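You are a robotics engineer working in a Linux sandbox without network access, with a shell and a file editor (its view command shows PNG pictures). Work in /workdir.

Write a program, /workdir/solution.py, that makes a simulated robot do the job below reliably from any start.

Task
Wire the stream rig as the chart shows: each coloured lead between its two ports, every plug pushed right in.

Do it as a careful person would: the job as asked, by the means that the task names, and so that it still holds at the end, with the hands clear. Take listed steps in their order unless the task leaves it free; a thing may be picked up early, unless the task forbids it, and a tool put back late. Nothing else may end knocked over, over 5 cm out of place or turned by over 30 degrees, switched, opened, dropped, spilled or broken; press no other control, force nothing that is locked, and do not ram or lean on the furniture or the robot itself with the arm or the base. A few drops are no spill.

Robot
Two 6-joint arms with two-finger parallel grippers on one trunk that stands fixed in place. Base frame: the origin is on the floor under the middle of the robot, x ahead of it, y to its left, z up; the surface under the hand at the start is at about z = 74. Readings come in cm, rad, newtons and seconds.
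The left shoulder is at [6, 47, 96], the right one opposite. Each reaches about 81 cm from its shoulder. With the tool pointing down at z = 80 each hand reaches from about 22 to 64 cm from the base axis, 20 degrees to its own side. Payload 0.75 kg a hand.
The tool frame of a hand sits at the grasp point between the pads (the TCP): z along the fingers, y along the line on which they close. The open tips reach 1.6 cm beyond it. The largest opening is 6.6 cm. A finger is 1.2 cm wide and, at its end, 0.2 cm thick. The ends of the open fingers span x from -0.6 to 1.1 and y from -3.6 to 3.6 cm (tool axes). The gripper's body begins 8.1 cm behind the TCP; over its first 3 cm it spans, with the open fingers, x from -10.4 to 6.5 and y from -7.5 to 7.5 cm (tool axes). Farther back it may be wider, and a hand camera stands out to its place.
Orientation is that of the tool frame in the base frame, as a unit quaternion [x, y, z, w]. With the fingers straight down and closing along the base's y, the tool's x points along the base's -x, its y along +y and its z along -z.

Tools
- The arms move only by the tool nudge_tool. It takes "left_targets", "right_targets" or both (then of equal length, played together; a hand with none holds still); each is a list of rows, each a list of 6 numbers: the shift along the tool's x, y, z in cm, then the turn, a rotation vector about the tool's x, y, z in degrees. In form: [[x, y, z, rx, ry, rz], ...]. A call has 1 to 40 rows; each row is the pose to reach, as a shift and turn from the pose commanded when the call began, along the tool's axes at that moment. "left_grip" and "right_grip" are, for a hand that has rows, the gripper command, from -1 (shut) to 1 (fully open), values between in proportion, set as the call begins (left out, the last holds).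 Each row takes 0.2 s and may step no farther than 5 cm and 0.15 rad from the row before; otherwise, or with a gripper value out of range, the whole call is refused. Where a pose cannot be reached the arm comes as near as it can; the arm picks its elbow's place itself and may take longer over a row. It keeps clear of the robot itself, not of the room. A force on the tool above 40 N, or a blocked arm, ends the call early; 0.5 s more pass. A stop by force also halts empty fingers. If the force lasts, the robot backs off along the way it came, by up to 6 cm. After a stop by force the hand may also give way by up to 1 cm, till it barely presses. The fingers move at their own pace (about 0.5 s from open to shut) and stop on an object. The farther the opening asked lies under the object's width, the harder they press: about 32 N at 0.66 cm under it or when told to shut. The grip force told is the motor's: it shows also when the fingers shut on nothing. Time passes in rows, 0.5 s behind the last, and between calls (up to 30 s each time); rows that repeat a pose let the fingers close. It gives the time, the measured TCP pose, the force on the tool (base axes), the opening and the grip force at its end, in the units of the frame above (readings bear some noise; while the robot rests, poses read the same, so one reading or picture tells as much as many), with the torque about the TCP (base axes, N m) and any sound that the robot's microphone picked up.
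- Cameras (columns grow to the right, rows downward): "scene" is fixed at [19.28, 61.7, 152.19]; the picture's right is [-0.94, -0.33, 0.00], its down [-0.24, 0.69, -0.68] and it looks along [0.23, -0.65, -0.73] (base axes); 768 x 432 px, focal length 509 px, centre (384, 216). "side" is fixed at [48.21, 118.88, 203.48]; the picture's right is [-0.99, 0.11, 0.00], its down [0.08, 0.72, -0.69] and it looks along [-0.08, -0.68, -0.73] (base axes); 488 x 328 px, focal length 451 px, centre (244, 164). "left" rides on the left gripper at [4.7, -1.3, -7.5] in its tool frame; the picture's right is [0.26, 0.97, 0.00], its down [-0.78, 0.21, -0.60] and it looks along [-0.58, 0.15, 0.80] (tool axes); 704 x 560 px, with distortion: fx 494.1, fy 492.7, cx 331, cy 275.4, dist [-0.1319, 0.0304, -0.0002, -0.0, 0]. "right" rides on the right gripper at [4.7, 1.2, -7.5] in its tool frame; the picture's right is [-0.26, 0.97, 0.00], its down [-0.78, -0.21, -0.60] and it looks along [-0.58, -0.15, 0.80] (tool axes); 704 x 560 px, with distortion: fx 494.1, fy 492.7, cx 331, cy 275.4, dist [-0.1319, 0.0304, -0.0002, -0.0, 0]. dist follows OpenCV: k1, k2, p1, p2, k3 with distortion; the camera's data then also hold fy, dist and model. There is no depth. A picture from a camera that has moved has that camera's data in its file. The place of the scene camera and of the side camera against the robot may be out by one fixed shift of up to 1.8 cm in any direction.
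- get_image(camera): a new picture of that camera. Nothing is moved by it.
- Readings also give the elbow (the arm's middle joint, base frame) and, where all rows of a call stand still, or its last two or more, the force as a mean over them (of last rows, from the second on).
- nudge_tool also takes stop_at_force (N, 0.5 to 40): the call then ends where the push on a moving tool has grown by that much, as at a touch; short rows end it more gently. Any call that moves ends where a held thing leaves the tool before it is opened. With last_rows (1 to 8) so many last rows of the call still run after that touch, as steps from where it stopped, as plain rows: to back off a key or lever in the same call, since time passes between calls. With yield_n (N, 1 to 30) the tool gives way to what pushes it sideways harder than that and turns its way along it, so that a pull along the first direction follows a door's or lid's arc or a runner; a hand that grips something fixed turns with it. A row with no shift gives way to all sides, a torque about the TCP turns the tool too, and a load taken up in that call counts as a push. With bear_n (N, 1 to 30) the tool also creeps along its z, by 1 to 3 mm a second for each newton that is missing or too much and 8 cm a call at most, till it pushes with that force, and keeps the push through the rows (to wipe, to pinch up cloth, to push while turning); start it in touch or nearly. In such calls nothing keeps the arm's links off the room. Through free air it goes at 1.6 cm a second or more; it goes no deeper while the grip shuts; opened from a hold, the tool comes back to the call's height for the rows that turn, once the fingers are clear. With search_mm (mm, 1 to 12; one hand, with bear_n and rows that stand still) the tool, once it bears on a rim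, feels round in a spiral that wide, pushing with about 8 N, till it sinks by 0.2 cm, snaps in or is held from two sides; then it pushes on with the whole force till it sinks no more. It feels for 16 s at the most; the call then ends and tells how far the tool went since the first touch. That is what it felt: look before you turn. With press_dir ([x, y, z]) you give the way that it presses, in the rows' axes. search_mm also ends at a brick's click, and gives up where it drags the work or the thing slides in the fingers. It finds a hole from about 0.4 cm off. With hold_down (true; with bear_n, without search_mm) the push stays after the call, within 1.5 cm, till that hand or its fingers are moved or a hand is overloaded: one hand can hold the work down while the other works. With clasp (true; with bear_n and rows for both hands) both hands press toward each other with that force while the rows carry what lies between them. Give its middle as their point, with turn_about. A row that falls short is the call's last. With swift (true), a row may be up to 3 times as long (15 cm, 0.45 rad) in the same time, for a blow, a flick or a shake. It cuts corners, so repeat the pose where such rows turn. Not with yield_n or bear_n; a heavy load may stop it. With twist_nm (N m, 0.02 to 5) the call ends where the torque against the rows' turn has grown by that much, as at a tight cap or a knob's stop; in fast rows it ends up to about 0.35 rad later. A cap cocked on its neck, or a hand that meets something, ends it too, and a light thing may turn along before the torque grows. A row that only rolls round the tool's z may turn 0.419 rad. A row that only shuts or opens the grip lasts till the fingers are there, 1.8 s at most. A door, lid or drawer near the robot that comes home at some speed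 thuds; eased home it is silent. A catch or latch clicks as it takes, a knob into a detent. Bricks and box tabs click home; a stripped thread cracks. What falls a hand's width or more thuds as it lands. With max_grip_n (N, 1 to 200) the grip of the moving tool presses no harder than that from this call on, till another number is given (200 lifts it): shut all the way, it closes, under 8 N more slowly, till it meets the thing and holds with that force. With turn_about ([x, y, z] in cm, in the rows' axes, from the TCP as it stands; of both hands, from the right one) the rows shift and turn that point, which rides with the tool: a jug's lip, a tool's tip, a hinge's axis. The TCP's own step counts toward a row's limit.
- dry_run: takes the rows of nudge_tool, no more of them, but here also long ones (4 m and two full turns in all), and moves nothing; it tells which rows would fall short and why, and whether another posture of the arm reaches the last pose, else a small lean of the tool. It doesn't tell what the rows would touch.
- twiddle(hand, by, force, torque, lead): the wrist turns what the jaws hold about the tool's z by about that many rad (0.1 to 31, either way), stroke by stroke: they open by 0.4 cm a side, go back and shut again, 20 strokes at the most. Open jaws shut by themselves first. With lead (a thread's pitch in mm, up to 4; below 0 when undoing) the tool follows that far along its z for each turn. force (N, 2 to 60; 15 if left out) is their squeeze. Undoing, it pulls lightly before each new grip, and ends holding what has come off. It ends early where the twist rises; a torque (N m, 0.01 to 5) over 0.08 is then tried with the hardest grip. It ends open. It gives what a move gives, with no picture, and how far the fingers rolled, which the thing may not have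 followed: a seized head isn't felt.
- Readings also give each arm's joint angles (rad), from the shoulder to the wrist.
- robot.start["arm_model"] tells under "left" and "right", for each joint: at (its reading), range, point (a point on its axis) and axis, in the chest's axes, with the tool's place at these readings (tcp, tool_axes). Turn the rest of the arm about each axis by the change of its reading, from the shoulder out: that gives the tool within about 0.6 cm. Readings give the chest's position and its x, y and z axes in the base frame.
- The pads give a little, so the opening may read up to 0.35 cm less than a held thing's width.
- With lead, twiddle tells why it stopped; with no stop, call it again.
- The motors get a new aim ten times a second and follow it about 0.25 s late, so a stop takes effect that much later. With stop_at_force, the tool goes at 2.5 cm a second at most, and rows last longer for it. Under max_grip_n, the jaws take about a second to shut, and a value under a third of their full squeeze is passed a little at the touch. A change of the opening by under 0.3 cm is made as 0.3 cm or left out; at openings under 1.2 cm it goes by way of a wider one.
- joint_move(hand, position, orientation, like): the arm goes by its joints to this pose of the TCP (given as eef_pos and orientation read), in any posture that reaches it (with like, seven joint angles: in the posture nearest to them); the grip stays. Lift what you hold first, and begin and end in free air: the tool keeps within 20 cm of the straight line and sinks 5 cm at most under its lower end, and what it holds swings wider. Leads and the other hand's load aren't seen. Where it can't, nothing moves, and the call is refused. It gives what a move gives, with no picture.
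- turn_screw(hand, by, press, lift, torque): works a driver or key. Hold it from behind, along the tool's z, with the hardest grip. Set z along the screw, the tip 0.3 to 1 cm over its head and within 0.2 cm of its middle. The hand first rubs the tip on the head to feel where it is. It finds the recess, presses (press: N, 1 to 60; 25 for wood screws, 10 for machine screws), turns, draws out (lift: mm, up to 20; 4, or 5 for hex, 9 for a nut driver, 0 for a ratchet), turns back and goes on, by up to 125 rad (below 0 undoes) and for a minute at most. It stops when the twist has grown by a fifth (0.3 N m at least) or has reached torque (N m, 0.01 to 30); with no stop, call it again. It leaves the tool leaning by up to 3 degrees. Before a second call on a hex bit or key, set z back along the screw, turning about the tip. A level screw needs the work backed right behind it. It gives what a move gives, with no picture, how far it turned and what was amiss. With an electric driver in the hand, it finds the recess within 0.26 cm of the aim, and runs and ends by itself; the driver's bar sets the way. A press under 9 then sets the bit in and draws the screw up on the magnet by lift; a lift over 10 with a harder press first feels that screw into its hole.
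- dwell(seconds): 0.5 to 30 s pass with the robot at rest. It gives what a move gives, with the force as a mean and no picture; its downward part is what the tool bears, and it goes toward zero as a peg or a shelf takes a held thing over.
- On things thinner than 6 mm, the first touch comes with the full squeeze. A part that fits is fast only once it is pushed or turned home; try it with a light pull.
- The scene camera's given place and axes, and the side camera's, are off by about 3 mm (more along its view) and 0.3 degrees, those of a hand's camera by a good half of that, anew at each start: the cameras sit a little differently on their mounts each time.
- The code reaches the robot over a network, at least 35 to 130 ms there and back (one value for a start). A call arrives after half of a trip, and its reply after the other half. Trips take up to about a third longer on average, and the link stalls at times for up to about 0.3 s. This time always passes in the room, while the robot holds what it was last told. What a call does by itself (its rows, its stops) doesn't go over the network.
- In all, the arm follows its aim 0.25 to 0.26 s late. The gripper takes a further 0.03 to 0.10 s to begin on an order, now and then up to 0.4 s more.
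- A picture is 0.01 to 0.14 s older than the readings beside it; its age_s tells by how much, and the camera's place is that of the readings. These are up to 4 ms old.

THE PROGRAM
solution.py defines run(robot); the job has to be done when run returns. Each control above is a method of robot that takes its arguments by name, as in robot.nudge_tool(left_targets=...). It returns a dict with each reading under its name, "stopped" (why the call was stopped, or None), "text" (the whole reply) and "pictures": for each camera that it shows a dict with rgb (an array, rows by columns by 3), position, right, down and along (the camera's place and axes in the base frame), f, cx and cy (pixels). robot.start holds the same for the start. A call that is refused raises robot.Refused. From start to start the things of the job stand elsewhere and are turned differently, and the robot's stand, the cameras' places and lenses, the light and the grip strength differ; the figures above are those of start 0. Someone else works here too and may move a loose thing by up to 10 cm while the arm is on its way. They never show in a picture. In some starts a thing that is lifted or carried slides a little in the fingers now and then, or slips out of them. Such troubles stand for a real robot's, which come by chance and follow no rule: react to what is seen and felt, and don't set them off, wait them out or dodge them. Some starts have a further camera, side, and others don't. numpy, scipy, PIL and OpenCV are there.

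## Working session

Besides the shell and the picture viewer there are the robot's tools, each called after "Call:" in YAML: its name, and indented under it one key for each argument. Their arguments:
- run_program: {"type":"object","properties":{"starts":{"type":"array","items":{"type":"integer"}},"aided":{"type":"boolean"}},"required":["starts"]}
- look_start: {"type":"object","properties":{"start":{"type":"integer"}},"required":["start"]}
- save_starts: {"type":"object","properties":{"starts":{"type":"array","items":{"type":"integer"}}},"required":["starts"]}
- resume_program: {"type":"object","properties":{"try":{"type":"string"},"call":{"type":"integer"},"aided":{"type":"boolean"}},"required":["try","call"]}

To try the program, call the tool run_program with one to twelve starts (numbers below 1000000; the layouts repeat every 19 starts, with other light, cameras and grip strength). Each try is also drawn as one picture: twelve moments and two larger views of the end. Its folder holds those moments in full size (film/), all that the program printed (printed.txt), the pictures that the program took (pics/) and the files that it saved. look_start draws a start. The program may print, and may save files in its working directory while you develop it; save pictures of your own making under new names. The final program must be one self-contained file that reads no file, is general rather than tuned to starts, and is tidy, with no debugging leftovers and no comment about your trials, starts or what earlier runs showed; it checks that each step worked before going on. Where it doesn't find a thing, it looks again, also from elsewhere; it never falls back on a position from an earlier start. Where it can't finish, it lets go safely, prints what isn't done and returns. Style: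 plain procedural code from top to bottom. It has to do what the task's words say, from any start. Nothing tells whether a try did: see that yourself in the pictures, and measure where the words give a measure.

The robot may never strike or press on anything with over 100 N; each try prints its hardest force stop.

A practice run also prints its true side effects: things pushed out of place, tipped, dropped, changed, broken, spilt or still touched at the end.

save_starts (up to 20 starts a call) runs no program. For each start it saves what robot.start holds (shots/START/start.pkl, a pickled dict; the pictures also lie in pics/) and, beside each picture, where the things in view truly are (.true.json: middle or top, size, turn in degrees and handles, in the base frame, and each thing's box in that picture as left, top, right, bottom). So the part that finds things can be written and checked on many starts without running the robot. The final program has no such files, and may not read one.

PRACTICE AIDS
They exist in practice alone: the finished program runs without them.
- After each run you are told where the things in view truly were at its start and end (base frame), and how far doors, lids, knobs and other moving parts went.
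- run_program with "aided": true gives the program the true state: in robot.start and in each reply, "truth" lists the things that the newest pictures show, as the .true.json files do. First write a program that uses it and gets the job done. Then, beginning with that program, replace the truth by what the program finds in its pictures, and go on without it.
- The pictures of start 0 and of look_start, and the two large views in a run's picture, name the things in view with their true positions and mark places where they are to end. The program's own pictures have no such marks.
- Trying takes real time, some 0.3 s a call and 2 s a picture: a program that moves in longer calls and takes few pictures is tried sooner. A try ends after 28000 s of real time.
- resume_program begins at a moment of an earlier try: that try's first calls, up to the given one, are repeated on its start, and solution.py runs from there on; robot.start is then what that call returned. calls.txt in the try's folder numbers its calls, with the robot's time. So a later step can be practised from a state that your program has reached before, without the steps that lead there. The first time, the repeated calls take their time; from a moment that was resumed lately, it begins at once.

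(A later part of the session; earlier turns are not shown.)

```bash
cd /workdir; cat src/6_job.py; cat src/debug_tail.py
```

```text
CHART_SCALE = 0.531
CARRY_Z = 13.0


def read_chart(views):
    """The colour of the lead at each port, from the row of plug marks on the chart; None if it can't be made out."""
    z, y = np.meshgrid(np.arange(14, 40, 0.1), np.arange(-40, 40, 0.1), indexing="ij")
    wall = np.dstack([np.full(z.shape, WALL_X), y, z])
    totals, counts = np.zeros((len(HUES), *z.shape)), np.zeros(z.shape)
    for view in views:
        _, across, up = np.moveaxis(plane_points(view["camera"], 0, WALL_X), 2, 0)
        balance(view, (abs(across) < 18) & (up > 12) & (up < 26))
        pixels = project(view["camera"], wall)
        seen = sample(view["free"], pixels) > 0.99
        totals += [sample(colour_map(view, colour), pixels) * seen for colour in HUES]
        counts += seen
    covers = np.array([cv2.blur(total / np.maximum(counts, 1), (5, 15)) for total in totals])
    ink, unseen = covers.max(0), cv2.blur(np.float32(counts == 0), (5, 15))
    marks = np.int32(np.round([10 * CHART_SCALE * port["y"] for port in PORTS]))
    gaps = (marks[1:] + marks[:-1]) // 2
    score = np.mean([np.roll(ink, -k, 1) for k in marks], 0) - np.mean([np.roll(ink + unseen, -k, 1) for k in gaps], 0)
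    row, column = np.unravel_index(score[:, 200:-200].argmax(), score[:, 200:-200].shape)
    found = covers[:, row, column + 200 + marks]
    wiring = [list(HUES)[k] for k in found.argmax(0)]
    pairs = [[port["kind"] for port, lead in zip(PORTS, wiring) if lead == colour] for colour in set(wiring)]
    clear = (found.max(0) - np.sort(found, 0)[-2]).min() > 0.3
    return wiring if clear and all(len(kinds) == 2 and kinds[0] == kinds[1] for kinds in pairs) else None


def first_reachable(job, hand, poses):
    return next((pose for pose in poses if np.isfinite(strain(job, hand, pose, 6.6))), None)


def view_from(job, hand, x, y, z, tilt):
    """A picture from about this place, or from the nearest one that the hand can reach."""
    pose = first_reachable(job, hand, (frame(attitude(np.radians(tilt + more), -0.25 * SIDE[hand]), [x, y + SIDE[hand] * aside, z])
                                       for aside in range(0, 40, 3) for more in (0, 10, -10)))
    if pose is None:
        raise Amiss(f"the {hand} hand can't get to its lookout")
    take_turn(job, hand)
    travel(job, hand, pose, 6.6)
    return look(job, hand)


def find_bearings(job):
    """Finds the rig, learns each arm's errors and reads the chart; gives the pictures of the table that were taken."""
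    for hand in HANDS:
        study(job, hand, job.robot.start["pictures"][hand])
    tables, walls = [], []
    for attempt in range(3):
        for hand in HANDS:
            side = SIDE[hand]
            views = [view_from(job, hand, x - 2 * attempt, side * (y + 3 * attempt), z, tilt)
                     for x, y, z, tilt in ((-18, 12, 29, 0), (-15, 5, 14, 35), (-18, 30, 29, 0))]
            tables += views[::2]
            walls.append(view_from(job, hand, -15 + 2 * attempt, side * (8 + 3 * attempt), 36 - 3 * attempt, 52))
        job.wiring = read_chart(walls) or read_chart(walls[-2:])
        if job.wiring and all(sum(sighting[0] == hand for sighting in job.sightings) >= 3 for hand in HANDS):
            return tables
    raise Amiss("the rig or its chart can't be made out")


def open_ports(job, colour):
    return [k for k, lead in enumerate(job.wiring) if lead == colour and k not in job.done]


def kind_of(job, colour):
    return PORTS[job.wiring.index(colour)]["kind"]


def seat(port, out=0.0):
    return frame(position=[-out, PORTS[port]["y"], PORT_Z])


def middle(plug):
    return apply(plug["pose"], [-PLUGS[plug["kind"]]["long"] / 2, 0, 0])


def in_sight(view, points):
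    ahead = (points - view["camera"][:3, 3]) @ view["camera"][:3, 2] > 1
    return ahead & (sample(view["free"], project(view["camera"], points))[0] > 0.99)


def note_plugs(job, view):
    """Brings the list of loose plugs up to date with what this picture shows."""
    hidden = np.zeros(SIZE[::-1], np.uint8)
    for port in job.done:
        corners = project(view["camera"], apply(seat(port), np.vstack(PARTS[PORTS[port]["kind"]][:2]) * [1, 1.2, 1.2]))
        cv2.fillPoly(hidden, [cv2.convexHull(np.int32(np.clip(corners, -5000, 5000)))], 1)
    view["clear"] = view["clear"] & (hidden == 0)
    for colour in sorted(set(job.wiring)):
        kind, wanted = kind_of(job, colour), len(open_ports(job, colour))
        seen = [fit | {"colour": colour, "kind": kind, "view": id(view)} for fit in (find_plugs(view, colour, kind) if wanted else [])
                if fit["match"] > 0.7 and fit["seen"] > 0.6]
        kept = [plug for plug in job.loose if plug["colour"] == colour
                and not in_sight(view, apply(plug["pose"], np.array([[0.3, 0, 0], [-4, 0, 0], [-1.5, 1, 0], [-1.5, -1, 0]]))).all()
                and all(np.linalg.norm(middle(plug) - middle(other)) > 2 for other in seen)]
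        job.loose = [plug for plug in job.loose if plug["colour"] != colour] + (seen + kept)[:wanted]


def missing(job):
    return [colour for colour in sorted(set(job.wiring))
            if sum(plug["colour"] == colour for plug in job.loose) < len(open_ports(job, colour))]


def survey(job, colours):
    """Looks over the table, from other places each time, till the plugs of these colours are all found."""
    job.surveys += 1
    near = np.mean([job.last_seen.get(colour, 0) for colour in colours])
    x, aside = ((-18, 0), (-24, 4), (-13, -4))[job.surveys % 3]
    for y in sorted(np.array([30, 11, -11, -30]) + aside, key=lambda y: abs(y - near)):
        note_plugs(job, view_from(job, "left" if y + rig_pose(job)[1, 3] > 0 else "right", x, y, 27, 0))
        if not set(colours) & set(missing(job)):
            break


def hold(kind, tilt, back=0.0, lift=0.2):
    """The hand's pose in the plug's frame: the pads on the body's sides, their lowest corner a little above its underside."""
    sine, cosine, size = np.sin(tilt), np.cos(tilt), PLUGS[kind]
    z = lift - size["tall"] / 2 + 1.6 * cosine + 0.76 * sine
    depth = (z - 0.25 * sine - 0.1) / cosine
    return frame(attitude(tilt), [0.25 * cosine - depth * sine - size["long"] / 2 - 0.2 - back, 0, z])


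def upright(plug):
    """The plug's pose without its roll, and no lower than the table."""
    yaw, pitch, _ = Rotation.from_matrix(plug["pose"][:3, :3]).as_euler("ZYX")
    position = plug["pose"][:3, 3] + [0, 0, max(0, PLUGS[plug["kind"]]["tall"] / 2 - middle(plug)[2])]
    return frame(Rotation.from_euler("ZY", [yaw, pitch]).as_matrix(), position)


def lookout(grasp):
    return raised(grasp @ frame(position=[1.0, 0, -7.0]), 7.5)


def choose_grip(job, plug, target):
    """The cheapest hand and tilt with which the plug can be both taken and brought to the target pose."""
    kind, best = plug["kind"], (np.inf, None, None)
    wide = PLUGS[kind]["wide"]
    for hand in HANDS:
        for tilt in np.radians([15, 10, 20, 25, 30, 35, 40]):
            grasp, end = upright(plug) @ hold(kind, tilt), target @ hold(kind, tilt)
            cost = 3 * abs(tilt - np.radians(17))
            for pose, opening in ((end, wide), (grasp, wide + 1.4), (lookout(grasp), 6.6), (raised(grasp, CARRY_Z), wide),
                                  (raised(end, CARRY_Z) @ frame(position=[2, 0, 0]), wide)):
                cost += strain(job, hand, pose, opening) if cost < best[0] else 0
            if cost < best[0]:
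                best = (cost, hand, tilt)
    return best


def port_for(job, plug):
    ports = open_ports(job, plug["colour"])
    mates = [other for other in job.loose if other["colour"] == plug["colour"] and other is not plug]
    if len(ports) == 2 and mates:
        return ports[int(middle(mates[0])[1] > middle(plug)[1])]
    return min(ports, key=lambda port: abs(PORTS[port]["y"] - middle(plug)[1]))


def urgency(job, plug):
    """Low for the plug that is best taken next: one that later leads would cover, and that covers no other itself."""
    port, place = port_for(job, plug), middle(plug)
    others = [middle(other) for other in job.loose if other is not plug]
    covered = sum(np.clip(4 - abs(other[1] - PORTS[port]["y"]), 0, 1) * np.clip((other[0] + 11) / 4, 0, 1) for other in others)
    begun = len(open_ports(job, plug["colour"])) == 1
    mates = [middle(other)[1] for other in job.loose if other["colour"] == plug["colour"] and other is not plug]
    crossing = sum((PORTS[port]["y"] - y) * np.sign(place[1] - y) < 3 for y in mates)
    return 50 * crossing + 4 * covered - 0.1 * place[0] - 2 * begun + 0.03 * abs(place[1] - job.last_y) + 3 * job.failures[plug["colour"]]


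def resting_place(job, plug, port):
    """A free place on the table to which one hand can bring the plug and from which it can be taken to its port."""
    others = np.array([middle(other) for other in job.loose if other is not plug] + [[0, 99, 0]])
    places = [(x, y) for x in (-13, -10, -7) for y in np.arange(-38, 39, 2.0)]

    def cost(place):
        room = np.hypot((others[:, 0] - place[0] + 1.5) / 2, others[:, 1] - place[1]).min()
        return 4 * max(0, 4 - room) + 0.1 * abs(place[1] - PORTS[port]["y"]) + 0.05 * abs(place[1] - middle(plug)[1]) + 0.1 * abs(place[0] + 10)
    for x, y in sorted(places, key=cost):
        there = plug | {"pose": lying(plug["kind"], x, y, 0)}
        if choose_grip(job, plug, there["pose"])[0] < 6 and choose_grip(job, there, seat(port))[0] < 12:
            return there["pose"]
    raise Amiss(f"the {plug['colour']} plug is out of reach")


def find_again(job, hand, plug, tilt):
    """Goes over the plug and gives it as it is seen from there."""
    take_turn(job, hand)
    for _ in range(3):
        travel(job, hand, lookout(upright(plug) @ hold(plug["kind"], tilt)), 6.6)
        view = look(job, hand)
        note_plugs(job, view)
        seen = [other for other in job.loose if other["colour"] == plug["colour"] and other["view"] == id(view)]
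        if not seen:
            break
        before, plug = plug, min(seen, key=lambda other: np.linalg.norm(middle(other) - middle(plug)))
        if np.linalg.norm(middle(plug) - middle(before)) < 2.5:
            return plug
    job.loose = [other for other in job.loose if other is not plug]
    raise Amiss(f"the {plug['colour']} plug is not where it was seen")


def pick_up(job, hand, plug, tilt):
    """Grips the plug by the sides of its body and lifts it; gives its pose in the hand."""
    kind, wide = plug["kind"], PLUGS[plug["kind"]]["wide"]
    grasp = upright(plug) @ hold(kind, tilt)
    settle(job, hand, raised(grasp, grasp[2, 3] + 2.2), 0.25, opening=wide + 1.4)
    left = settle(job, hand, grasp, 0.15, 3, 1.2)
    job.loose = [other for other in job.loose if other is not plug]
    width = grip(job, hand, 0)
    if left > 0.6 or not -0.3 < width - wide < 0.1:
        grip(job, hand, wide + 1.4)
        raise Amiss(f"the {plug['colour']} plug was not gripped properly")
    held = inverse(tool_pose(job, hand)) @ upright(plug)
    forward_x, forward_z = held[0, 0], held[2, 0]
    held = frame(attitude(np.arctan2(forward_z, -forward_x)).T, held[:3, 3] * [1, 0, 1])
    job.held = (hand, kind, held)
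    go(job, hand, raised(tool_pose(job, hand), CARRY_Z), 2.0)
    return held


def see_held(job, hand, colour, kind, held):
    """A picture of the plug in the fingers; gives the hand's pose and the plug's pose in it."""
    if job.reading[f"{hand}_width"] < PLUGS[kind]["wide"] - 0.5:
        job.held = None
        raise Amiss(f"the {colour} plug slipped out")
    view = look(job, hand)
    tool, cover = view["camera"] @ inverse(mount(job, hand)), colour_map(view, colour)
    axes = np.kron(np.eye(2), (tool @ held)[:3, :3])
    spread = axes @ np.diag([0.5, 0.2, 0.3, 0.015, 0.06, 0.012]) ** 2 @ axes.T
    best = fit_plug(view, cover, kind, tool @ held, spread, reaches=(20, 10, 5, 4))
    if best["match"] < 0.8:
        starts = [tool @ held @ frame(turn([0, pitch, 0]), [x, 0, -1.5 * pitch]) for x in (-0.7, 0, 0.7) for pitch in (-0.25, 0, 0.25)]
        best = max([best] + [fit_plug(view, cover, kind, start, spread, reaches=(20, 10, 5, 4)) for start in starts], key=lambda fit: fit["match"])
    view["fit"] = (kind, best)
    if best["match"] < 0.55:
        raise Amiss(f"the {colour} plug can't be made out in the fingers")
    job.held = (hand, kind, inverse(tool) @ best["pose"])
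    return tool, job.held[2]


def before_port(hand, port, distance):
    """The plug's pose with its tip this far from the port, on a slant along which no joint has to turn back."""
    slant = 0.12 * max(0, distance - 0.6)
    return shifted(seat(port, PLUGS[PORTS[port]["kind"]]["tip"] + distance), np.r_[0, -SIDE[hand] * slant, slant, 0, 0, 0])


def push_in(job, hand, colour, port, held):
    """Brings the held plug before its port, lines it up and pushes it home."""
    kind = PORTS[port]["kind"]
    tip = PLUGS[kind]["tip"]
    go(job, hand, raised(before_port(hand, port, 4) @ inverse(held), CARRY_Z), 2.0)
    for attempt in range(4):
        go(job, hand, shifted(before_port(hand, port, 3.2) @ inverse(held), np.r_[0, 0, 0.5, 0, 0, 0]), 1.5)
        go(job, hand, before_port(hand, port, 1.7) @ inverse(held), 0.7)
        tool, held = see_held(job, hand, colour, kind, held)
        trim = tool_pose(job, hand) @ inverse(tool)
        if clearance(seat(port) @ inverse(held), PLUGS[kind]["wide"]) < 0.05:
            raise Amiss(f"the {colour} plug sits too deep in the fingers")
        for distance in (1.0, 0.5, 0.15):
            go(job, hand, trim @ before_port(hand, port, distance) @ inverse(held), 0.35)
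        lag = job.lag[hand]
        press(job, hand, trim @ seat(port, tip - 0.45) @ inverse(held), held[:3, 3], 2, lag)
        out = -(inverse(trim) @ tool_pose(job, hand) @ held)[0, 3]
        if out < tip - 0.2:
            for force in (0, 5, 10, 15, 20, 25, 30):
                press(job, hand, trim @ seat(port) @ inverse(held), held[:3, 3], force, lag)
                if "heard" in job.reading["text"]:
                    break
        tool, held = see_held(job, hand, colour, kind, held)
        out = -(tool @ held)[0, 3]
        go(job, hand, tool_pose(job, hand), 0.7)
        if out < 0.12:
            return
        go(job, hand, shifted(tool_pose(job, hand), np.r_[out - tip - 1, 0, 0, 0, 0, 0]), 1.0)
    raise Amiss(f"the {colour} plug did not go into {PORTS[port]['name']}")


def let_go(job, hand, kind):
    grip(job, hand, PLUGS[kind]["wide"] + 1.1)
    job.held = None
    here = tool_pose(job, hand)
    go(job, hand, frame(here[:3, :3], here[:3, 3] + [-0.5, 0, 3]), 1.5)


def put_down(job, place=None):
    """Lays the held plug on the table, at the given place or else under the hand and clear of the rig."""
    hand, kind, held = job.held
    if job.reading[f"{hand}_width"] > 0.5:
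        now = tool_pose(job, hand) @ held
        if place is None:
            place = lying(kind, min(now[0, 3], -9), now[1, 3], np.arctan2(now[1, 0], now[0, 0]))
        goal = place @ inverse(held)
        go(job, hand, raised(goal, tool_pose(job, hand)[2, 3]), 2.0)
        settle(job, hand, raised(goal, goal[2, 3] + 0.15), 0.3, 2, 1.5)
    let_go(job, hand, kind)


def gap_at(view, colour, port):
    """How far the plug stands out of its port in this picture; None if no plug is seen there."""
    kind, cover = PORTS[port]["kind"], colour_map(view, colour)
    spread = np.diag([0.6, 0.06, 0.04, 0.02, 0.02, 0.02]) ** 2
    fit = max((fit_plug(view, cover, kind, seat(port, out), spread) for out in np.arange(0, PLUGS[kind]["tip"], 0.5)), key=lambda fit: fit["match"])
    view["fit"] = (kind, fit)
    return -fit["pose"][0, 3] if fit["match"] > 0.55 and fit["seen"] > 0.4 else None


def connect(job, plug):
    """Takes one plug to its port, or to where the other hand can take it on."""
    colour, kind, port = plug["colour"], plug["kind"], port_for(job, plug)
    job.last_y = job.last_seen[colour] = middle(plug)[1]
    target = seat(port) if choose_grip(job, plug, seat(port))[0] < 14 else resting_place(job, plug, port)
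    _, hand, tilt = choose_grip(job, plug, target)
    plug = find_again(job, hand, plug, tilt)
    held = pick_up(job, hand, plug, tilt)
    if target[2, 3] < PORT_Z:
        put_down(job, target)
        job.loose.append(plug | {"pose": target})
        return
    push_in(job, hand, colour, port, held)
    let_go(job, hand, kind)
    travel(job, hand, lookout(seat(port) @ hold(kind, tilt)), 6.6)
    view = look(job, hand)
    gap = gap_at(view, colour, port)
    if gap is None:
        raise Amiss(f"the {colour} plug did not stay in {PORTS[port]['name']}")
    job.done.add(port)
    job.last_y = PORTS[port]["y"]
    note_plugs(job, view)


def recover(job):
    """Lays down what is held and lifts the hands."""
    if job.held:
        try:
            put_down(job)
        except Amiss:
            grip(job, job.held[0], 3.2) if job.held else None
            job.held = None


def run(robot):
    job = SimpleNamespace(robot=robot, reading=robot.start, arms={hand: load_arm(robot.start, hand) for hand in HANDS},
                          lag={hand: np.zeros(6) for hand in HANDS}, errors=np.zeros(28), doubt=np.diag(PRIOR ** 2), sightings=[],
                          wiring=None, done=set(), loose=[], held=None, failures=dict.fromkeys(HUES, 0), surveys=0,
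                          last_seen={}, last_y=0.0)
    for view in find_bearings(job):
        note_plugs(job, view)
    for _ in range(30):
        if len(job.done) == len(PORTS):
            break
        plug = None
        try:
            if missing(job):
                survey(job, missing(job))
            if job.loose:
                plug = min(job.loose, key=lambda plug: urgency(job, plug))
                connect(job, plug)
        except Amiss as trouble:
            if plug:
                job.failures[plug["colour"]] += 1
            recover(job)
    for hand in HANDS:
        park(job, hand)
    print("not done:", [port["name"] for k, port in enumerate(PORTS) if k not in job.done])

# ---------------- development wrapper ----------------
import resource, pickle, time, sys, traceback
np.set_printoptions(precision=2, suppress=True, linewidth=200)
_LOG, _TR, _JOB = [], open("trace.txt", "w"), []
def _t(*a): print(*a, file=_TR, flush=True)
def _ypr(p): return np.degrees(Rotation.from_matrix(p[:3, :3]).as_euler("ZYX"))
def _wrap(name, after=None, before=None):
    f = globals()[name]
    def g(*a, **k):
        if before: before(*a, **k)
        r = f(*a, **k)
        if after: after(r, *a, **k)
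        return r
    globals()[name] = g
def _caller():
    n = [f.name for f in traceback.extract_stack() if f.name not in ("g", "_caller", "<lambda>", "drive") and not f.name.startswith("_a")]
    return "/".join(n[n.index("_run") + 2:][-3:]) if "_run" in n else ""
def _a_study(v, job, hand, pic):
    if not _JOB: _JOB.append(job)
    ok, jpg = cv2.imencode(".png", pic["rgb"], [cv2.IMWRITE_PNG_COMPRESSION, 1])
    _LOG.append(dict(tag=_caller(), hand=hand, pic={k: x for k, x in pic.items() if k != "rgb"}, png=jpg, camera=v["camera"], tool=v["camera"] @ inverse(mount(job, hand)),
                     width=job.reading[hand + "_width"], done=set(job.done), loose=[(p["colour"], p["pose"]) for p in job.loose], fits=[], errors=job.errors.copy(), clock=job.reading["clock"]))
    v["id"] = len(_LOG) - 1
    d = step_between(v["guess"], v["camera"]) if "guess" in v else np.zeros(6)
    _t(f"   pic {v['id']} {hand[0]} {_LOG[-1]['tag']} marks {v['marks']} {v['sure']}", d[:3])
def _a_nudge(stop, job, hand, rows, opening=None, **k):
    r = job.reading; T = tool_pose(job, hand); e = Rotation.from_matrix(T[:3, :3] @ DOWN.T).as_euler("ZXY", degrees=True)
    extra = " ".join(l for l in r["text"].split("\n") if not l.startswith(("left", "right", "chest", "clock", "stop")))
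    if getattr(job, "held", None) and job.held[0] == hand:
        P = T @ job.held[2]; extra += f" | tip {apply(P, [PLUGS[job.held[1]]['tip'], 0, 0])} {_ypr(P).round(1)}"
    _t(f"      {r['clock']:.1f} {hand[0]} {_caller()}", T[:3, 3], (e * [1, 1, -1]).round(0), "F", np.round(r[hand + "_contact_force"]), "w", r[hand + "_width"], (stop or "")[:80], extra)
def _a_note(r, job, v):
    _LOG[v["id"]]["fits"] += [(p["kind"], p["pose"], p["match"]) for p in job.loose if p.get("view") == id(v) or p.get("view") is v]
    _t("   loose", " ".join(f"{p['colour'][:3]}({middle(p)[0]:.1f},{middle(p)[1]:.1f},{_ypr(p['pose'])[0]:.0f};{p['match']:.2f})" for p in job.loose))
def _a_fit(fit, v, cover, kind, *a, **k):
    v.setdefault("all", []).append((kind, fit))
def _best(v):
    kind, fit = max(v["all"], key=lambda f: f[1]["match"]); _LOG[v["id"]]["fits"].append((kind, fit["pose"], fit["match"]))
    return f"at {fit['pose'][:3, 3]} ypr {_ypr(fit['pose']).round(1)} match {fit['match']:.2f} seen {fit['seen']:.2f}"
_V = []
_wrap("study", lambda v, *a: (_V.__setitem__(slice(None), [v]), _a_study(v, *a))); _wrap("nudge", _a_nudge); _wrap("note_plugs", _a_note); _wrap("fit_plug", _a_fit)
_wrap("see_held", lambda r, job, hand, colour, kind, held: _t("   held", _best(_V[0]), "shift", (inverse(held) @ r[1])[:3, 3], _ypr(inverse(held) @ r[1]).round(1)))
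_wrap("gap_at", lambda r, v, c, p: _t("   gap", c, p, r, _best(v)))
_wrap("connect", before=lambda job, plug: _t(f"== {job.reading['clock']:.0f}s connect", plug["colour"], middle(plug), _ypr(plug["pose"]).round(0), "port", port_for(job, plug), PORTS[port_for(job, plug)]["y"]))
_init = Amiss.__init__
def _amiss(self, *a): _t("!! AMISS", *a); _init(self, *a)
Amiss.__init__ = _amiss
_main = run
def _run(robot):
    t = time.time()
    try: _main(robot)
    finally:
        pickle.dump(_LOG, open("log.pkl", "wb")); print(f"real {time.time() - t:.0f}s cpu {time.process_time():.0f}s pics {len(_LOG)} rss {resource.getrusage(resource.RUSAGE_SELF).ru_maxrss // 1024}")
        if _JOB: _t("rig", rig_pose(_JOB[0])[:3, 3], _JOB[0].errors[3], _JOB[0].errors)
run = _run
```

```bash
cd /workdir/dev; cat t_pl.py t_tab.py t_x.py; cat exp3.py | head -80; cat ins.py rl.py; ls ../runs | tail -20
```

```text
from t_tab import *
from collections import Counter
import sol
def state(s):
    f=f'/workdir/dev/cache_{s}.pkl'
    if os.path.exists(f) and not os.environ.get('RE'): return pickle.load(open(f,'rb'))
    new=glob.glob(f'/workdir/runs/018_start{s}')
    L=load(f'01[678]_start{s}'); views=[tint(view_of(L[k])) for k in ([10,11] if new else [2,4,6,8,12,15])]; plugs=[]
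    for c in HUES:
        kind=PORTS[WIR.index(c)]['kind']; ps=sorted(best_plugs([f for v in views for f in find_plugs(v,c,kind)],2),key=lambda p:-middle(p)[1])
        if len(ps)==2: plugs+=[p|{'root':tail(p)[:2],'port':k} for p,k in zip(ps,[k for k in range(14) if WIR[k]==c])]
        else: print('missing',c)
    t=describe_table(views,plugs); t.covers=None; pickle.dump(t,open(f,'wb')); return t
jobs=pickle.load(open('/workdir/dev/jobs.pkl','rb'))
nm=lambda p:('K' if p['colour']=='black' else p['colour'][0].upper())+'lr'[p['port']!=WIR.index(p['colour'])]
for s in sys.argv[1:]:
    T=state(s); job=jobs[int(s)]; job.gaps={}; job.misses=Counter(); job.shifts=Counter(); t=time.time(); mv=plan(job,T)
    cs=[nm(p)[0] for p in T.plugs[::2]]
    print(s,'%.1fs cost %.1f n %d'%(time.time()-t,job.plan_cost,len(mv)),' '.join(f"{nm(p)}{middle(p)[1]:.0f}" for p in sorted(T.plugs,key=lambda p:-middle(p)[1])),[f"{cs[a]}{cs[b]}{T.twists[a,b]}" for a,b in zip(*np.nonzero(np.triu(T.twists)))])
    print('      ',' '.join(nm(p)+('' if y is None else '>%d'%y) for p,y in mv))
from rl import *
import time,os,itertools
WIR='blue black black red blue yellow yellow red purple purple green orange green orange'.split()
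BGR=dict(blue=(255,120,0),black=(0,0,0),red=(0,0,255),yellow=(0,255,255),purple=(255,0,200),green=(0,200,0),orange=(0,140,255))
def picture(views,res=.115):
    X,Y=np.meshgrid(np.arange(2,-30,-res),np.arange(46,-46,-res),indexing='ij'); P=np.dstack([X,Y,X*0+.45]); out=np.zeros(X.shape+(3,),np.float32); best=np.zeros(X.shape)
    for v in views:
        px=np.float32(project(v['camera'],P)); ray=P-v['camera'][:3,3]
        q=(sample(v['free'],px)>.99)*abs(ray[...,2])/np.linalg.norm(ray,axis=2)*((ray@v['camera'][:3,2])>1)
        im=cv2.remap(v['rgb'],px,None,cv2.INTER_LINEAR); im=im*150/np.percentile(im[q>0],70); m=q>best; out[m]=im[m]; best[m]=q[m]
    return np.uint8(np.clip(out[...,::-1],0,255)).copy(), lambda p:(int((46-p[1])/res),int((2-p[0])/res))
if __name__=='__main__':
  ims=[]
  for s in sys.argv[1:]:
    new=glob.glob(f'/workdir/runs/018_start{s}')
    L=load(f'01[678]_start{s}'); views=[tint(view_of(L[k])) for k in ([10,11] if new else [2,4,6,8,12,15])]
    t=time.time(); covers,seen=map_table(views,HUES); im,px=picture(views); courses={}; txt=''
    for c in HUES:
        kind=PORTS[WIR.index(c)]['kind']; fits=[f for v in views for f in find_plugs(v,c,kind)]; ps=best_plugs(fits,3)
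        txt+=f" {c[:3]} "+','.join('%.2f%s'%(p['worth'],'E'*int(abs(p['pose'][2,2])<.5)) for p in ps); ps=sorted(ps[:2],key=lambda p:-middle(p)[1])
        if len(ps)<2: continue
        courses[c]=follow_cable(covers,seen,[p|{'root':tail(p)[:2]} for p in ps]); txt+='/%.0f'%np.linalg.norm(np.diff(courses[c][0][2:-2],axis=0),axis=1).sum()
        cv2.polylines(im,[np.int32([px(p) for p in courses[c][0][1:-1]])],False,(255,255,255),1)
    links=''
    for a,b in itertools.combinations(courses,2):
        cs=crossings(courses[a],courses[b])
        for sg,top,real,at in cs:
            if real: cv2.circle(im,px(at),8,BGR[a if top else b],2)
        if any(c[2] for c in cs) or sum(c[0] for c in cs): links+=f" {a[:3]}-{b[:3]}:{sum(c[0] for c in cs)}"
    print(s,'%.1fs'%(time.time()-t),txt,'|',links); cv2.putText(im,s,(3,20),0,.7,(0,255,255),2); ims.append(im)
  mont(ims,2,'/workdir/view/a.png',1)
from rl import *
def top(L,ids,y0,x0=-16,w=22,res=.058,z=.5):
    X,Y=np.meshgrid(np.arange(x0+w/2,x0-w/2,-res),np.arange(y0+w/2,y0-w/2,-res),indexing='ij'); P=np.dstack([X,Y,X*0+z]); out=np.zeros(X.shape+(3,),np.float32); best=np.zeros(X.shape)
    for k in ids:
        v=view_of(L[k]); px=np.float32(project(v['camera'],P)); ray=P-v['camera'][:3,3]
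        q=(sample(v['free'],px)>.99)*abs(ray[...,2])/np.linalg.norm(ray,axis=2)**2*((ray@v['camera'][:3,2])>1)
        if not (q>0).any(): continue
        im=cv2.remap(v['rgb'],px,None,cv2.INTER_CUBIC); im=im*150/np.percentile(im[q>0],70); m=q>best; out[m]=im[m]; best[m]=q[m]
    return np.uint8(np.clip(out[...,::-1],0,255)).copy()
ims=[]
for a in sys.argv[1:]:
    s,y=a.split(':'); L=load('01[67]_start'+s); im=top(L,range(10,len(L)),float(y)); cv2.putText(im,a,(3,16),0,.6,(0,255,255),2); ims.append(im)
mont(ims,4,'/workdir/view/a.png',1)

def perch(hand):
    side = SIDE[hand]
    return frame(np.diag([-side, side, -1.0]), [-11.3, 19.5 * side, 46]) @ inverse(MOUNT[hand])


def run(robot):
    job = SimpleNamespace(robot=robot, reading=robot.start, arms={hand: load_arm(robot.start, hand) for hand in HANDS},
                          lag={hand: np.zeros(6) for hand in HANDS}, errors=np.zeros(28), doubt=np.diag(PRIOR ** 2), sightings=[],
                          wiring=None, done=set(), loose=[], held=None, failures=dict.fromkeys(HUES, 0), surveys=0,
                          last_seen={}, last_y=0.0)
    find_bearings(job)
    for hand in HANDS[::-1]:
        go(job, hand, perch(hand), 4.0)
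    for hand in HANDS:
        look(job, hand)
import sys,re,glob
f=sorted(glob.glob('/workdir/runs/*'+sys.argv[1]))[-1]+'/trace.txt'; a,b=float(sys.argv[2]),float(sys.argv[3]); t=0
pat=sys.argv[4] if len(sys.argv)>4 else '.'
for l in open(f):
    m=re.match(r'\s+([\d.]+) ',l) or re.match(r'== (\d+)s',l)
    if m: t=float(m.group(1))
    if a<=t<=b and not l.startswith('   loose') and re.search(pat,l): print(re.sub(r' +',' ',l.rstrip()).replace('connect/','').replace('[ ','[')[:190])
import sys,pickle,glob; sys.path.insert(0,'/workdir/dev')
from sol import *
from mont import mont
np.set_printoptions(precision=2,suppress=True,linewidth=200)
def rundir(tag): return sorted(glob.glob('/workdir/runs/*'+tag))[-1]
def load(tag): return pickle.load(open(rundir(tag)+'/log.pkl','rb'))
def view_of(e):
    pic=dict(e['pic'],rgb=cv2.imdecode(e['png'],1)); v=develop(pic,e['hand'],e['width']); v['camera']=e['camera']; return v
def bgr(v): return np.uint8(255*np.clip(v['rgb'][...,::-1]/255,0,1)**.7).copy()
def draw(v,kind,pose,im,col=(0,255,255)):
    pts,n=outline(PARTS[kind],inverse(pose)@v['camera'])
    for p in project(v['camera'],apply(pose,pts)): cv2.circle(im,tuple(np.int32(np.clip(p,-999,1999)*16)),14,col,-1,cv2.LINE_AA,4)
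    return im
def ypr(p): return np.degrees(Rotation.from_matrix(p[:3,:3]).as_euler('ZYX'))
if __name__=='__main__':
    L=load(sys.argv[1]); cols=int(sys.argv[2]); sc=float(sys.argv[3]); crop=sys.argv[4]; ims=[]
    for k in sys.argv[5:]:
        e=L[int(k)]; v=view_of(e); im=bgr(v)
        for kind,pose,m in e['fits']: draw(v,kind,pose,im)
        if crop!='-':
            a,b,c,d=map(int,crop.split(',')); im=im[b:d,a:c].copy()
        cv2.putText(im,k+' '+e['tag'].replace('/look/study','').split('/')[-1],(3,int(16/sc)),0,.5/sc,(0,255,255),max(1,int(1/sc+.4))); ims.append(im)
    mont(ims,cols,'/workdir/view/a.png',sc)
016_start2
016_start3
016_start4
016_start5
016_start6
016_start7
016_start8
016_start9
017_start12
017_start13
017_start14
017_start15
017_start16
017_start17
017_start18
017_start2
018_start0
018_start2
018_start4
018_start9
```

```bash
cd /workdir/dev; time python3 t_pl.py $(seq 0 18) 2>&1 | cut -c1-330
```

```text
0 1.8s cost inf n 0 Bl26 Br21 Rl15 Kl14 Rr10 Kr9 Pl1 Pr-3 Yl-9 Yr-14 Ol-19 Or-24 Gl-29 Gr-33 ['RP2', 'RK-3']
       
1 0.9s cost 15.4 n 16 Bl34 Br30 Rl21 Rr17 Kl11 Kr6 Pl1 Pr-4 Yl-10 Yr-13 Ol-22 Or-26 Gl-33 Gr-38 []
       Bl Rl Br Kr Kl Yl Yr Pr Ol Pl Gl>-22 Or Gr Gl Rr>6 Rr
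2 1.1s cost 20.6 n 19 Bl37 Br32 Rl24 Rr19 Kl11 Kr6 Pl0 Pr-6 Yl-11 Yr-15 Ol-20 Or-25 Gl-30 Gr-35 ['YP-2']
       Bl Ol Rr>18 Rl Br Kr Kl Yr Pr>-14 Pl Yl>10 Pr Gl Yl Or>-30 Gr Or Rr>6 Rr
3 1.4s cost 22.2 n 19 Bl38 Br33 Rl22 Rr17 Kl13 Pl7 Kr7 Pr2 Yl-3 Yr-8 Ol-19 Or-23 Gl-31 Gr-36 ['PK-1']
       Ol Gl Gr Rl Br>32 Bl Or Pr Pl>1 Kr Kl>29 Br Kl Yl Yr>6 Pl Rr>2 Rr Yr
4 1.5s cost 24.8 n 21 Bl24 Rl23 Br19 Rr18 Kl12 Kr7 Pl0 Yl-2 Pr-5 Yr-7 Ol-20 Or-25 Gl-32 Gr-37 ['RB-1', 'YP1']
       Ol Bl Pr>-12 Pr Br>27 Rr>17 Rl Or>-28 Gl Gr>-23 Or Br>23 Gr Kl Kr Yl Yr>4 Pl Yr Rr Br
5 1.3s cost 25.4 n 21 Bl35 Br31 Rl25 Rr20 Kl14 Kr8 Pl2 Pr-3 Yl-7 Yr-12 Ol-18 Or-23 Gl-29 Gr-34 ['PK-2']
       Rr>17 Rl Ol Gl Bl Gr Pl>5 Kr>2 Kl>10 Or Br Kl Kr Yl>-6 Pl>2 Yl Yr>-6 Yr Pr Pl Rr
6 1.1s cost 20.6 n 18 Rl24 Bl22 Rr19 Br17 Kl11 Kr6 Pl1 Pr-4 Yl-9 Yr-14 Ol-18 Or-23 Gl-35 Gr-40 ['RB1']
       Kl Ol Yl Yr Gl>-28 Pr Pl Gr>-32 Gl Gr Kr>26 Br Rr>18 Or Rl Rr Kr Bl
7 1.1s cost 20.9 n 17 Bl33 Br28 Rl22 Rr17 Kl12 Kr7 Pl0 Pr-5 Yl-6 Yr-11 Ol-19 Or-24 Gl-33 Gr-38 []
       Ol Bl Rl Or>-30 Gl Gr Or Br Kr Kl Yl>7 Yr Pr Pl Yl Rr>6 Rr
8 2.0s cost 35.4 n 32 Bl33 Br28 Rl20 Rr15 Kl11 Pl10 Kr7 Pr4 Yl-7 Yr-12 Ol-19 Or-24 Gl-35 Gr-40 ['PK1']
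       Ol Bl Rl Rr>2 Rr Br Or>-26 Gl>-34 Yl>-8 Or>-30 Or>-26 Or>-30 Yl>-4 Yr>-16 Yl>-10 Yl>-4 Or>-24 Gl>-28 Yr>-8 Gr>-32 Gl Gr Or Kr Kl>41 Kl Pr Pl>3 Yl>8 Pl Yr Yl
9 1.0s cost 21.0 n 19 Bl35 Br30 Rl24 Rr19 Kl12 Kr7 Pl0 Pr-2 Yl-9 Yr-13 Ol-21 Or-26 Gl-31 Gr-36 []
       Rr>18 Ol Bl Rl Br Yr Or>-24 Gl Gr Or Kr>7 Kr Kl Yl>10 Yl Pr Rr>8 Pl Rr
10 1.7s cost inf n 0 Bl34 Br29 Rl21 Rr17 Kl11 Pl10 Kr6 Pr5 Yl-2 Yr-6 Ol-22 Or-27 Gl-36 Gr-40 ['PK3']
       
11 1.4s cost 25.7 n 21 Bl36 Br31 Rl26 Rr20 Kl14 Kr9 Pl4 Pr-1 Yl-6 Yr-12 Ol-12 Or-17 Gl-30 Gr-35 []
       Gl>-23 Gr Or Ol Gl Rr>18 Bl Rl Kl>27 Kr Br Yl>6 Kl Yl Yr>6 Pr Pl>1 Pl Rr>2 Rr Yr
12 1.0s cost 17.8 n 19 Bl39 Br34 Rl25 Rr20 Kl13 Kr8 Pl2 Pr-2 Yl-8 Yr-14 Ol-18 Gl-22 Or-23 Gr-27 ['OG-1']
       Rr>17 Rl Ol Gr Or Kl Kr Br>27 Bl Yl>-6 Br Yl Gl Yr>-6 Yr>6 Pr Pl Yr Rr
13 0.8s cost 15.8 n 18 Bl39 Br34 Rl20 Rr15 Kl13 Kr8 Pl1 Pr-4 Yl-10 Yr-16 Ol-19 Or-24 Gl-33 Gr-38 []
       Rl Kr Ol Kl Yr Yl>8 Pr Pl Yl Or>-30 Gl Gr Or Rr>14 Rr Br>27 Bl Br
14 1.0s cost 18.6 n 19 Bl35 Br30 Rl22 Rr17 Kl13 Kr8 Pl2 Pr-3 Yl-6 Yr-12 Ol-20 Or-24 Gl-28 Gr-33 []
       Ol Or>-24 Bl Gl Gr Or Br>31 Rl Kr Yl Yr>-6 Yr>6 Pr Pl Kl>29 Yr Rr Br Kl
15 0.7s cost 14.9 n 14 Bl24 Rl22 Br19 Rr18 Kl13 Kr9 Pl1 Pr-4 Yl-9 Yr-14 Ol-20 Or-24 Gl-32 Gr-37 ['RB-1']
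       Bl Rl Kl Kr Ol Yl Yr Pr Gl Pl Rr Br Gr Or
16 1.3s cost 26.6 n 23 Bl32 Br27 Rl21 Rr16 Kl13 Pl1 Pr-4 Yl-9 Yr-15 Ol-19 Or-24 Gl-27 Gr-32 Kr-51 []
       Bl Ol Rl Yr>-14 Gl Gr Or Yl>-8 Pr Pl>3 Yl>0 Pl Yl>4 Yr>0 Br>31 Yl Yr Kr>-1 Kr Kl>29 Rr Br Kl
17 1.3s cost 27.1 n 24 Bl39 Br34 Rl25 Rr20 Kl15 Kr9 Pl5 Pr0 Yl-8 Yr-13 Ol-21 Or-26 Gl-31 Gr-36 []
       Br>31 Bl Ol Or>-24 Gl Gr Or Rl>26 Pl>5 Rr>18 Rl Kl>27 Kr Br Kl Yl>-3 Pr Pl>1 Pl Yl>5 Yr>0 Yl Yr Rr
18 1.0s cost 19.9 n 20 Bl37 Br32 Rl24 Rr19 Kl12 Kr8 Pl2 Pr-2 Yl-7 Yr-12 Ol-21 Or-26 Gl-34 Gr-39 []
       Bl Ol Gl>-23 Or Gr Rr>18 Gl Rl Br Kr Kl Pr>-2 Yl Yr>-6 Yr>6 Pr Pl>-3 Pl Yr Rr
real	0m23.776s
user	0m43.854s
sys	0m2.238s
```

View /workdir/start0/pics/000_scene.png

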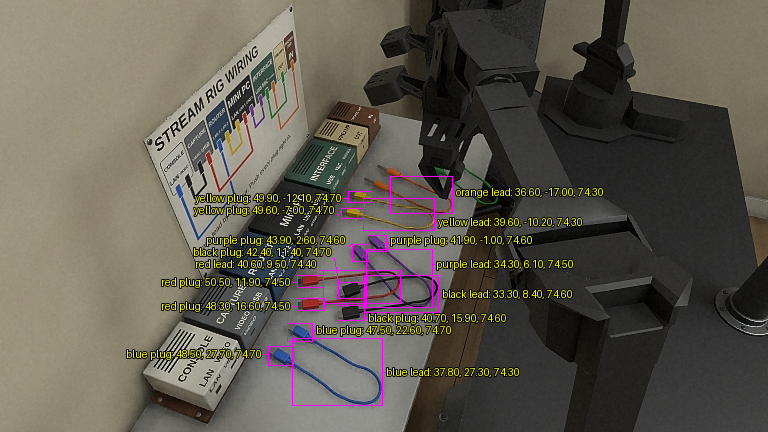

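```bash
cd /workdir; grep -n "search_mm\|bear_n" dev/*.py old/src_v1/*.py | cut -c1-220; ls runs | tr '\n' ' '; echo; for d in runs/01[2-5]*; do [ -f $d/trace.txt ] && echo $d $(grep -c "== " $d/trace.txt) connects $(grep -c "heard" $d/trace.txt) heard $(grep -c AMISS $d/trace.txt) amiss; done
```

```text
002_start0 003_start0 003_start12 004_start16 005_start4 005_start8 006_start0 007_start0 008_start0 008_start4 008_start8 009_start4 009_start8 010_start1 011_start17 012_start17 013_start17 013_start3 014_start17 014_start8 015_start17 015_start5 016_start0 016_start1 016_start10 016_start11 016_start2 016_start3 016_start4 016_start5 016_start6 016_start7 016_start8 016_start9 017_start12 017_start13 017_start14 017_start15 017_start16 017_start17 017_start18 017_start2 018_start0 018_start2 018_start4 018_start9 
runs/012_start17 9 connects 3 heard 4 amiss
runs/015_start17 30 connects 13 heard 18 amiss
runs/015_start5 23 connects 14 heard 8 amiss
```

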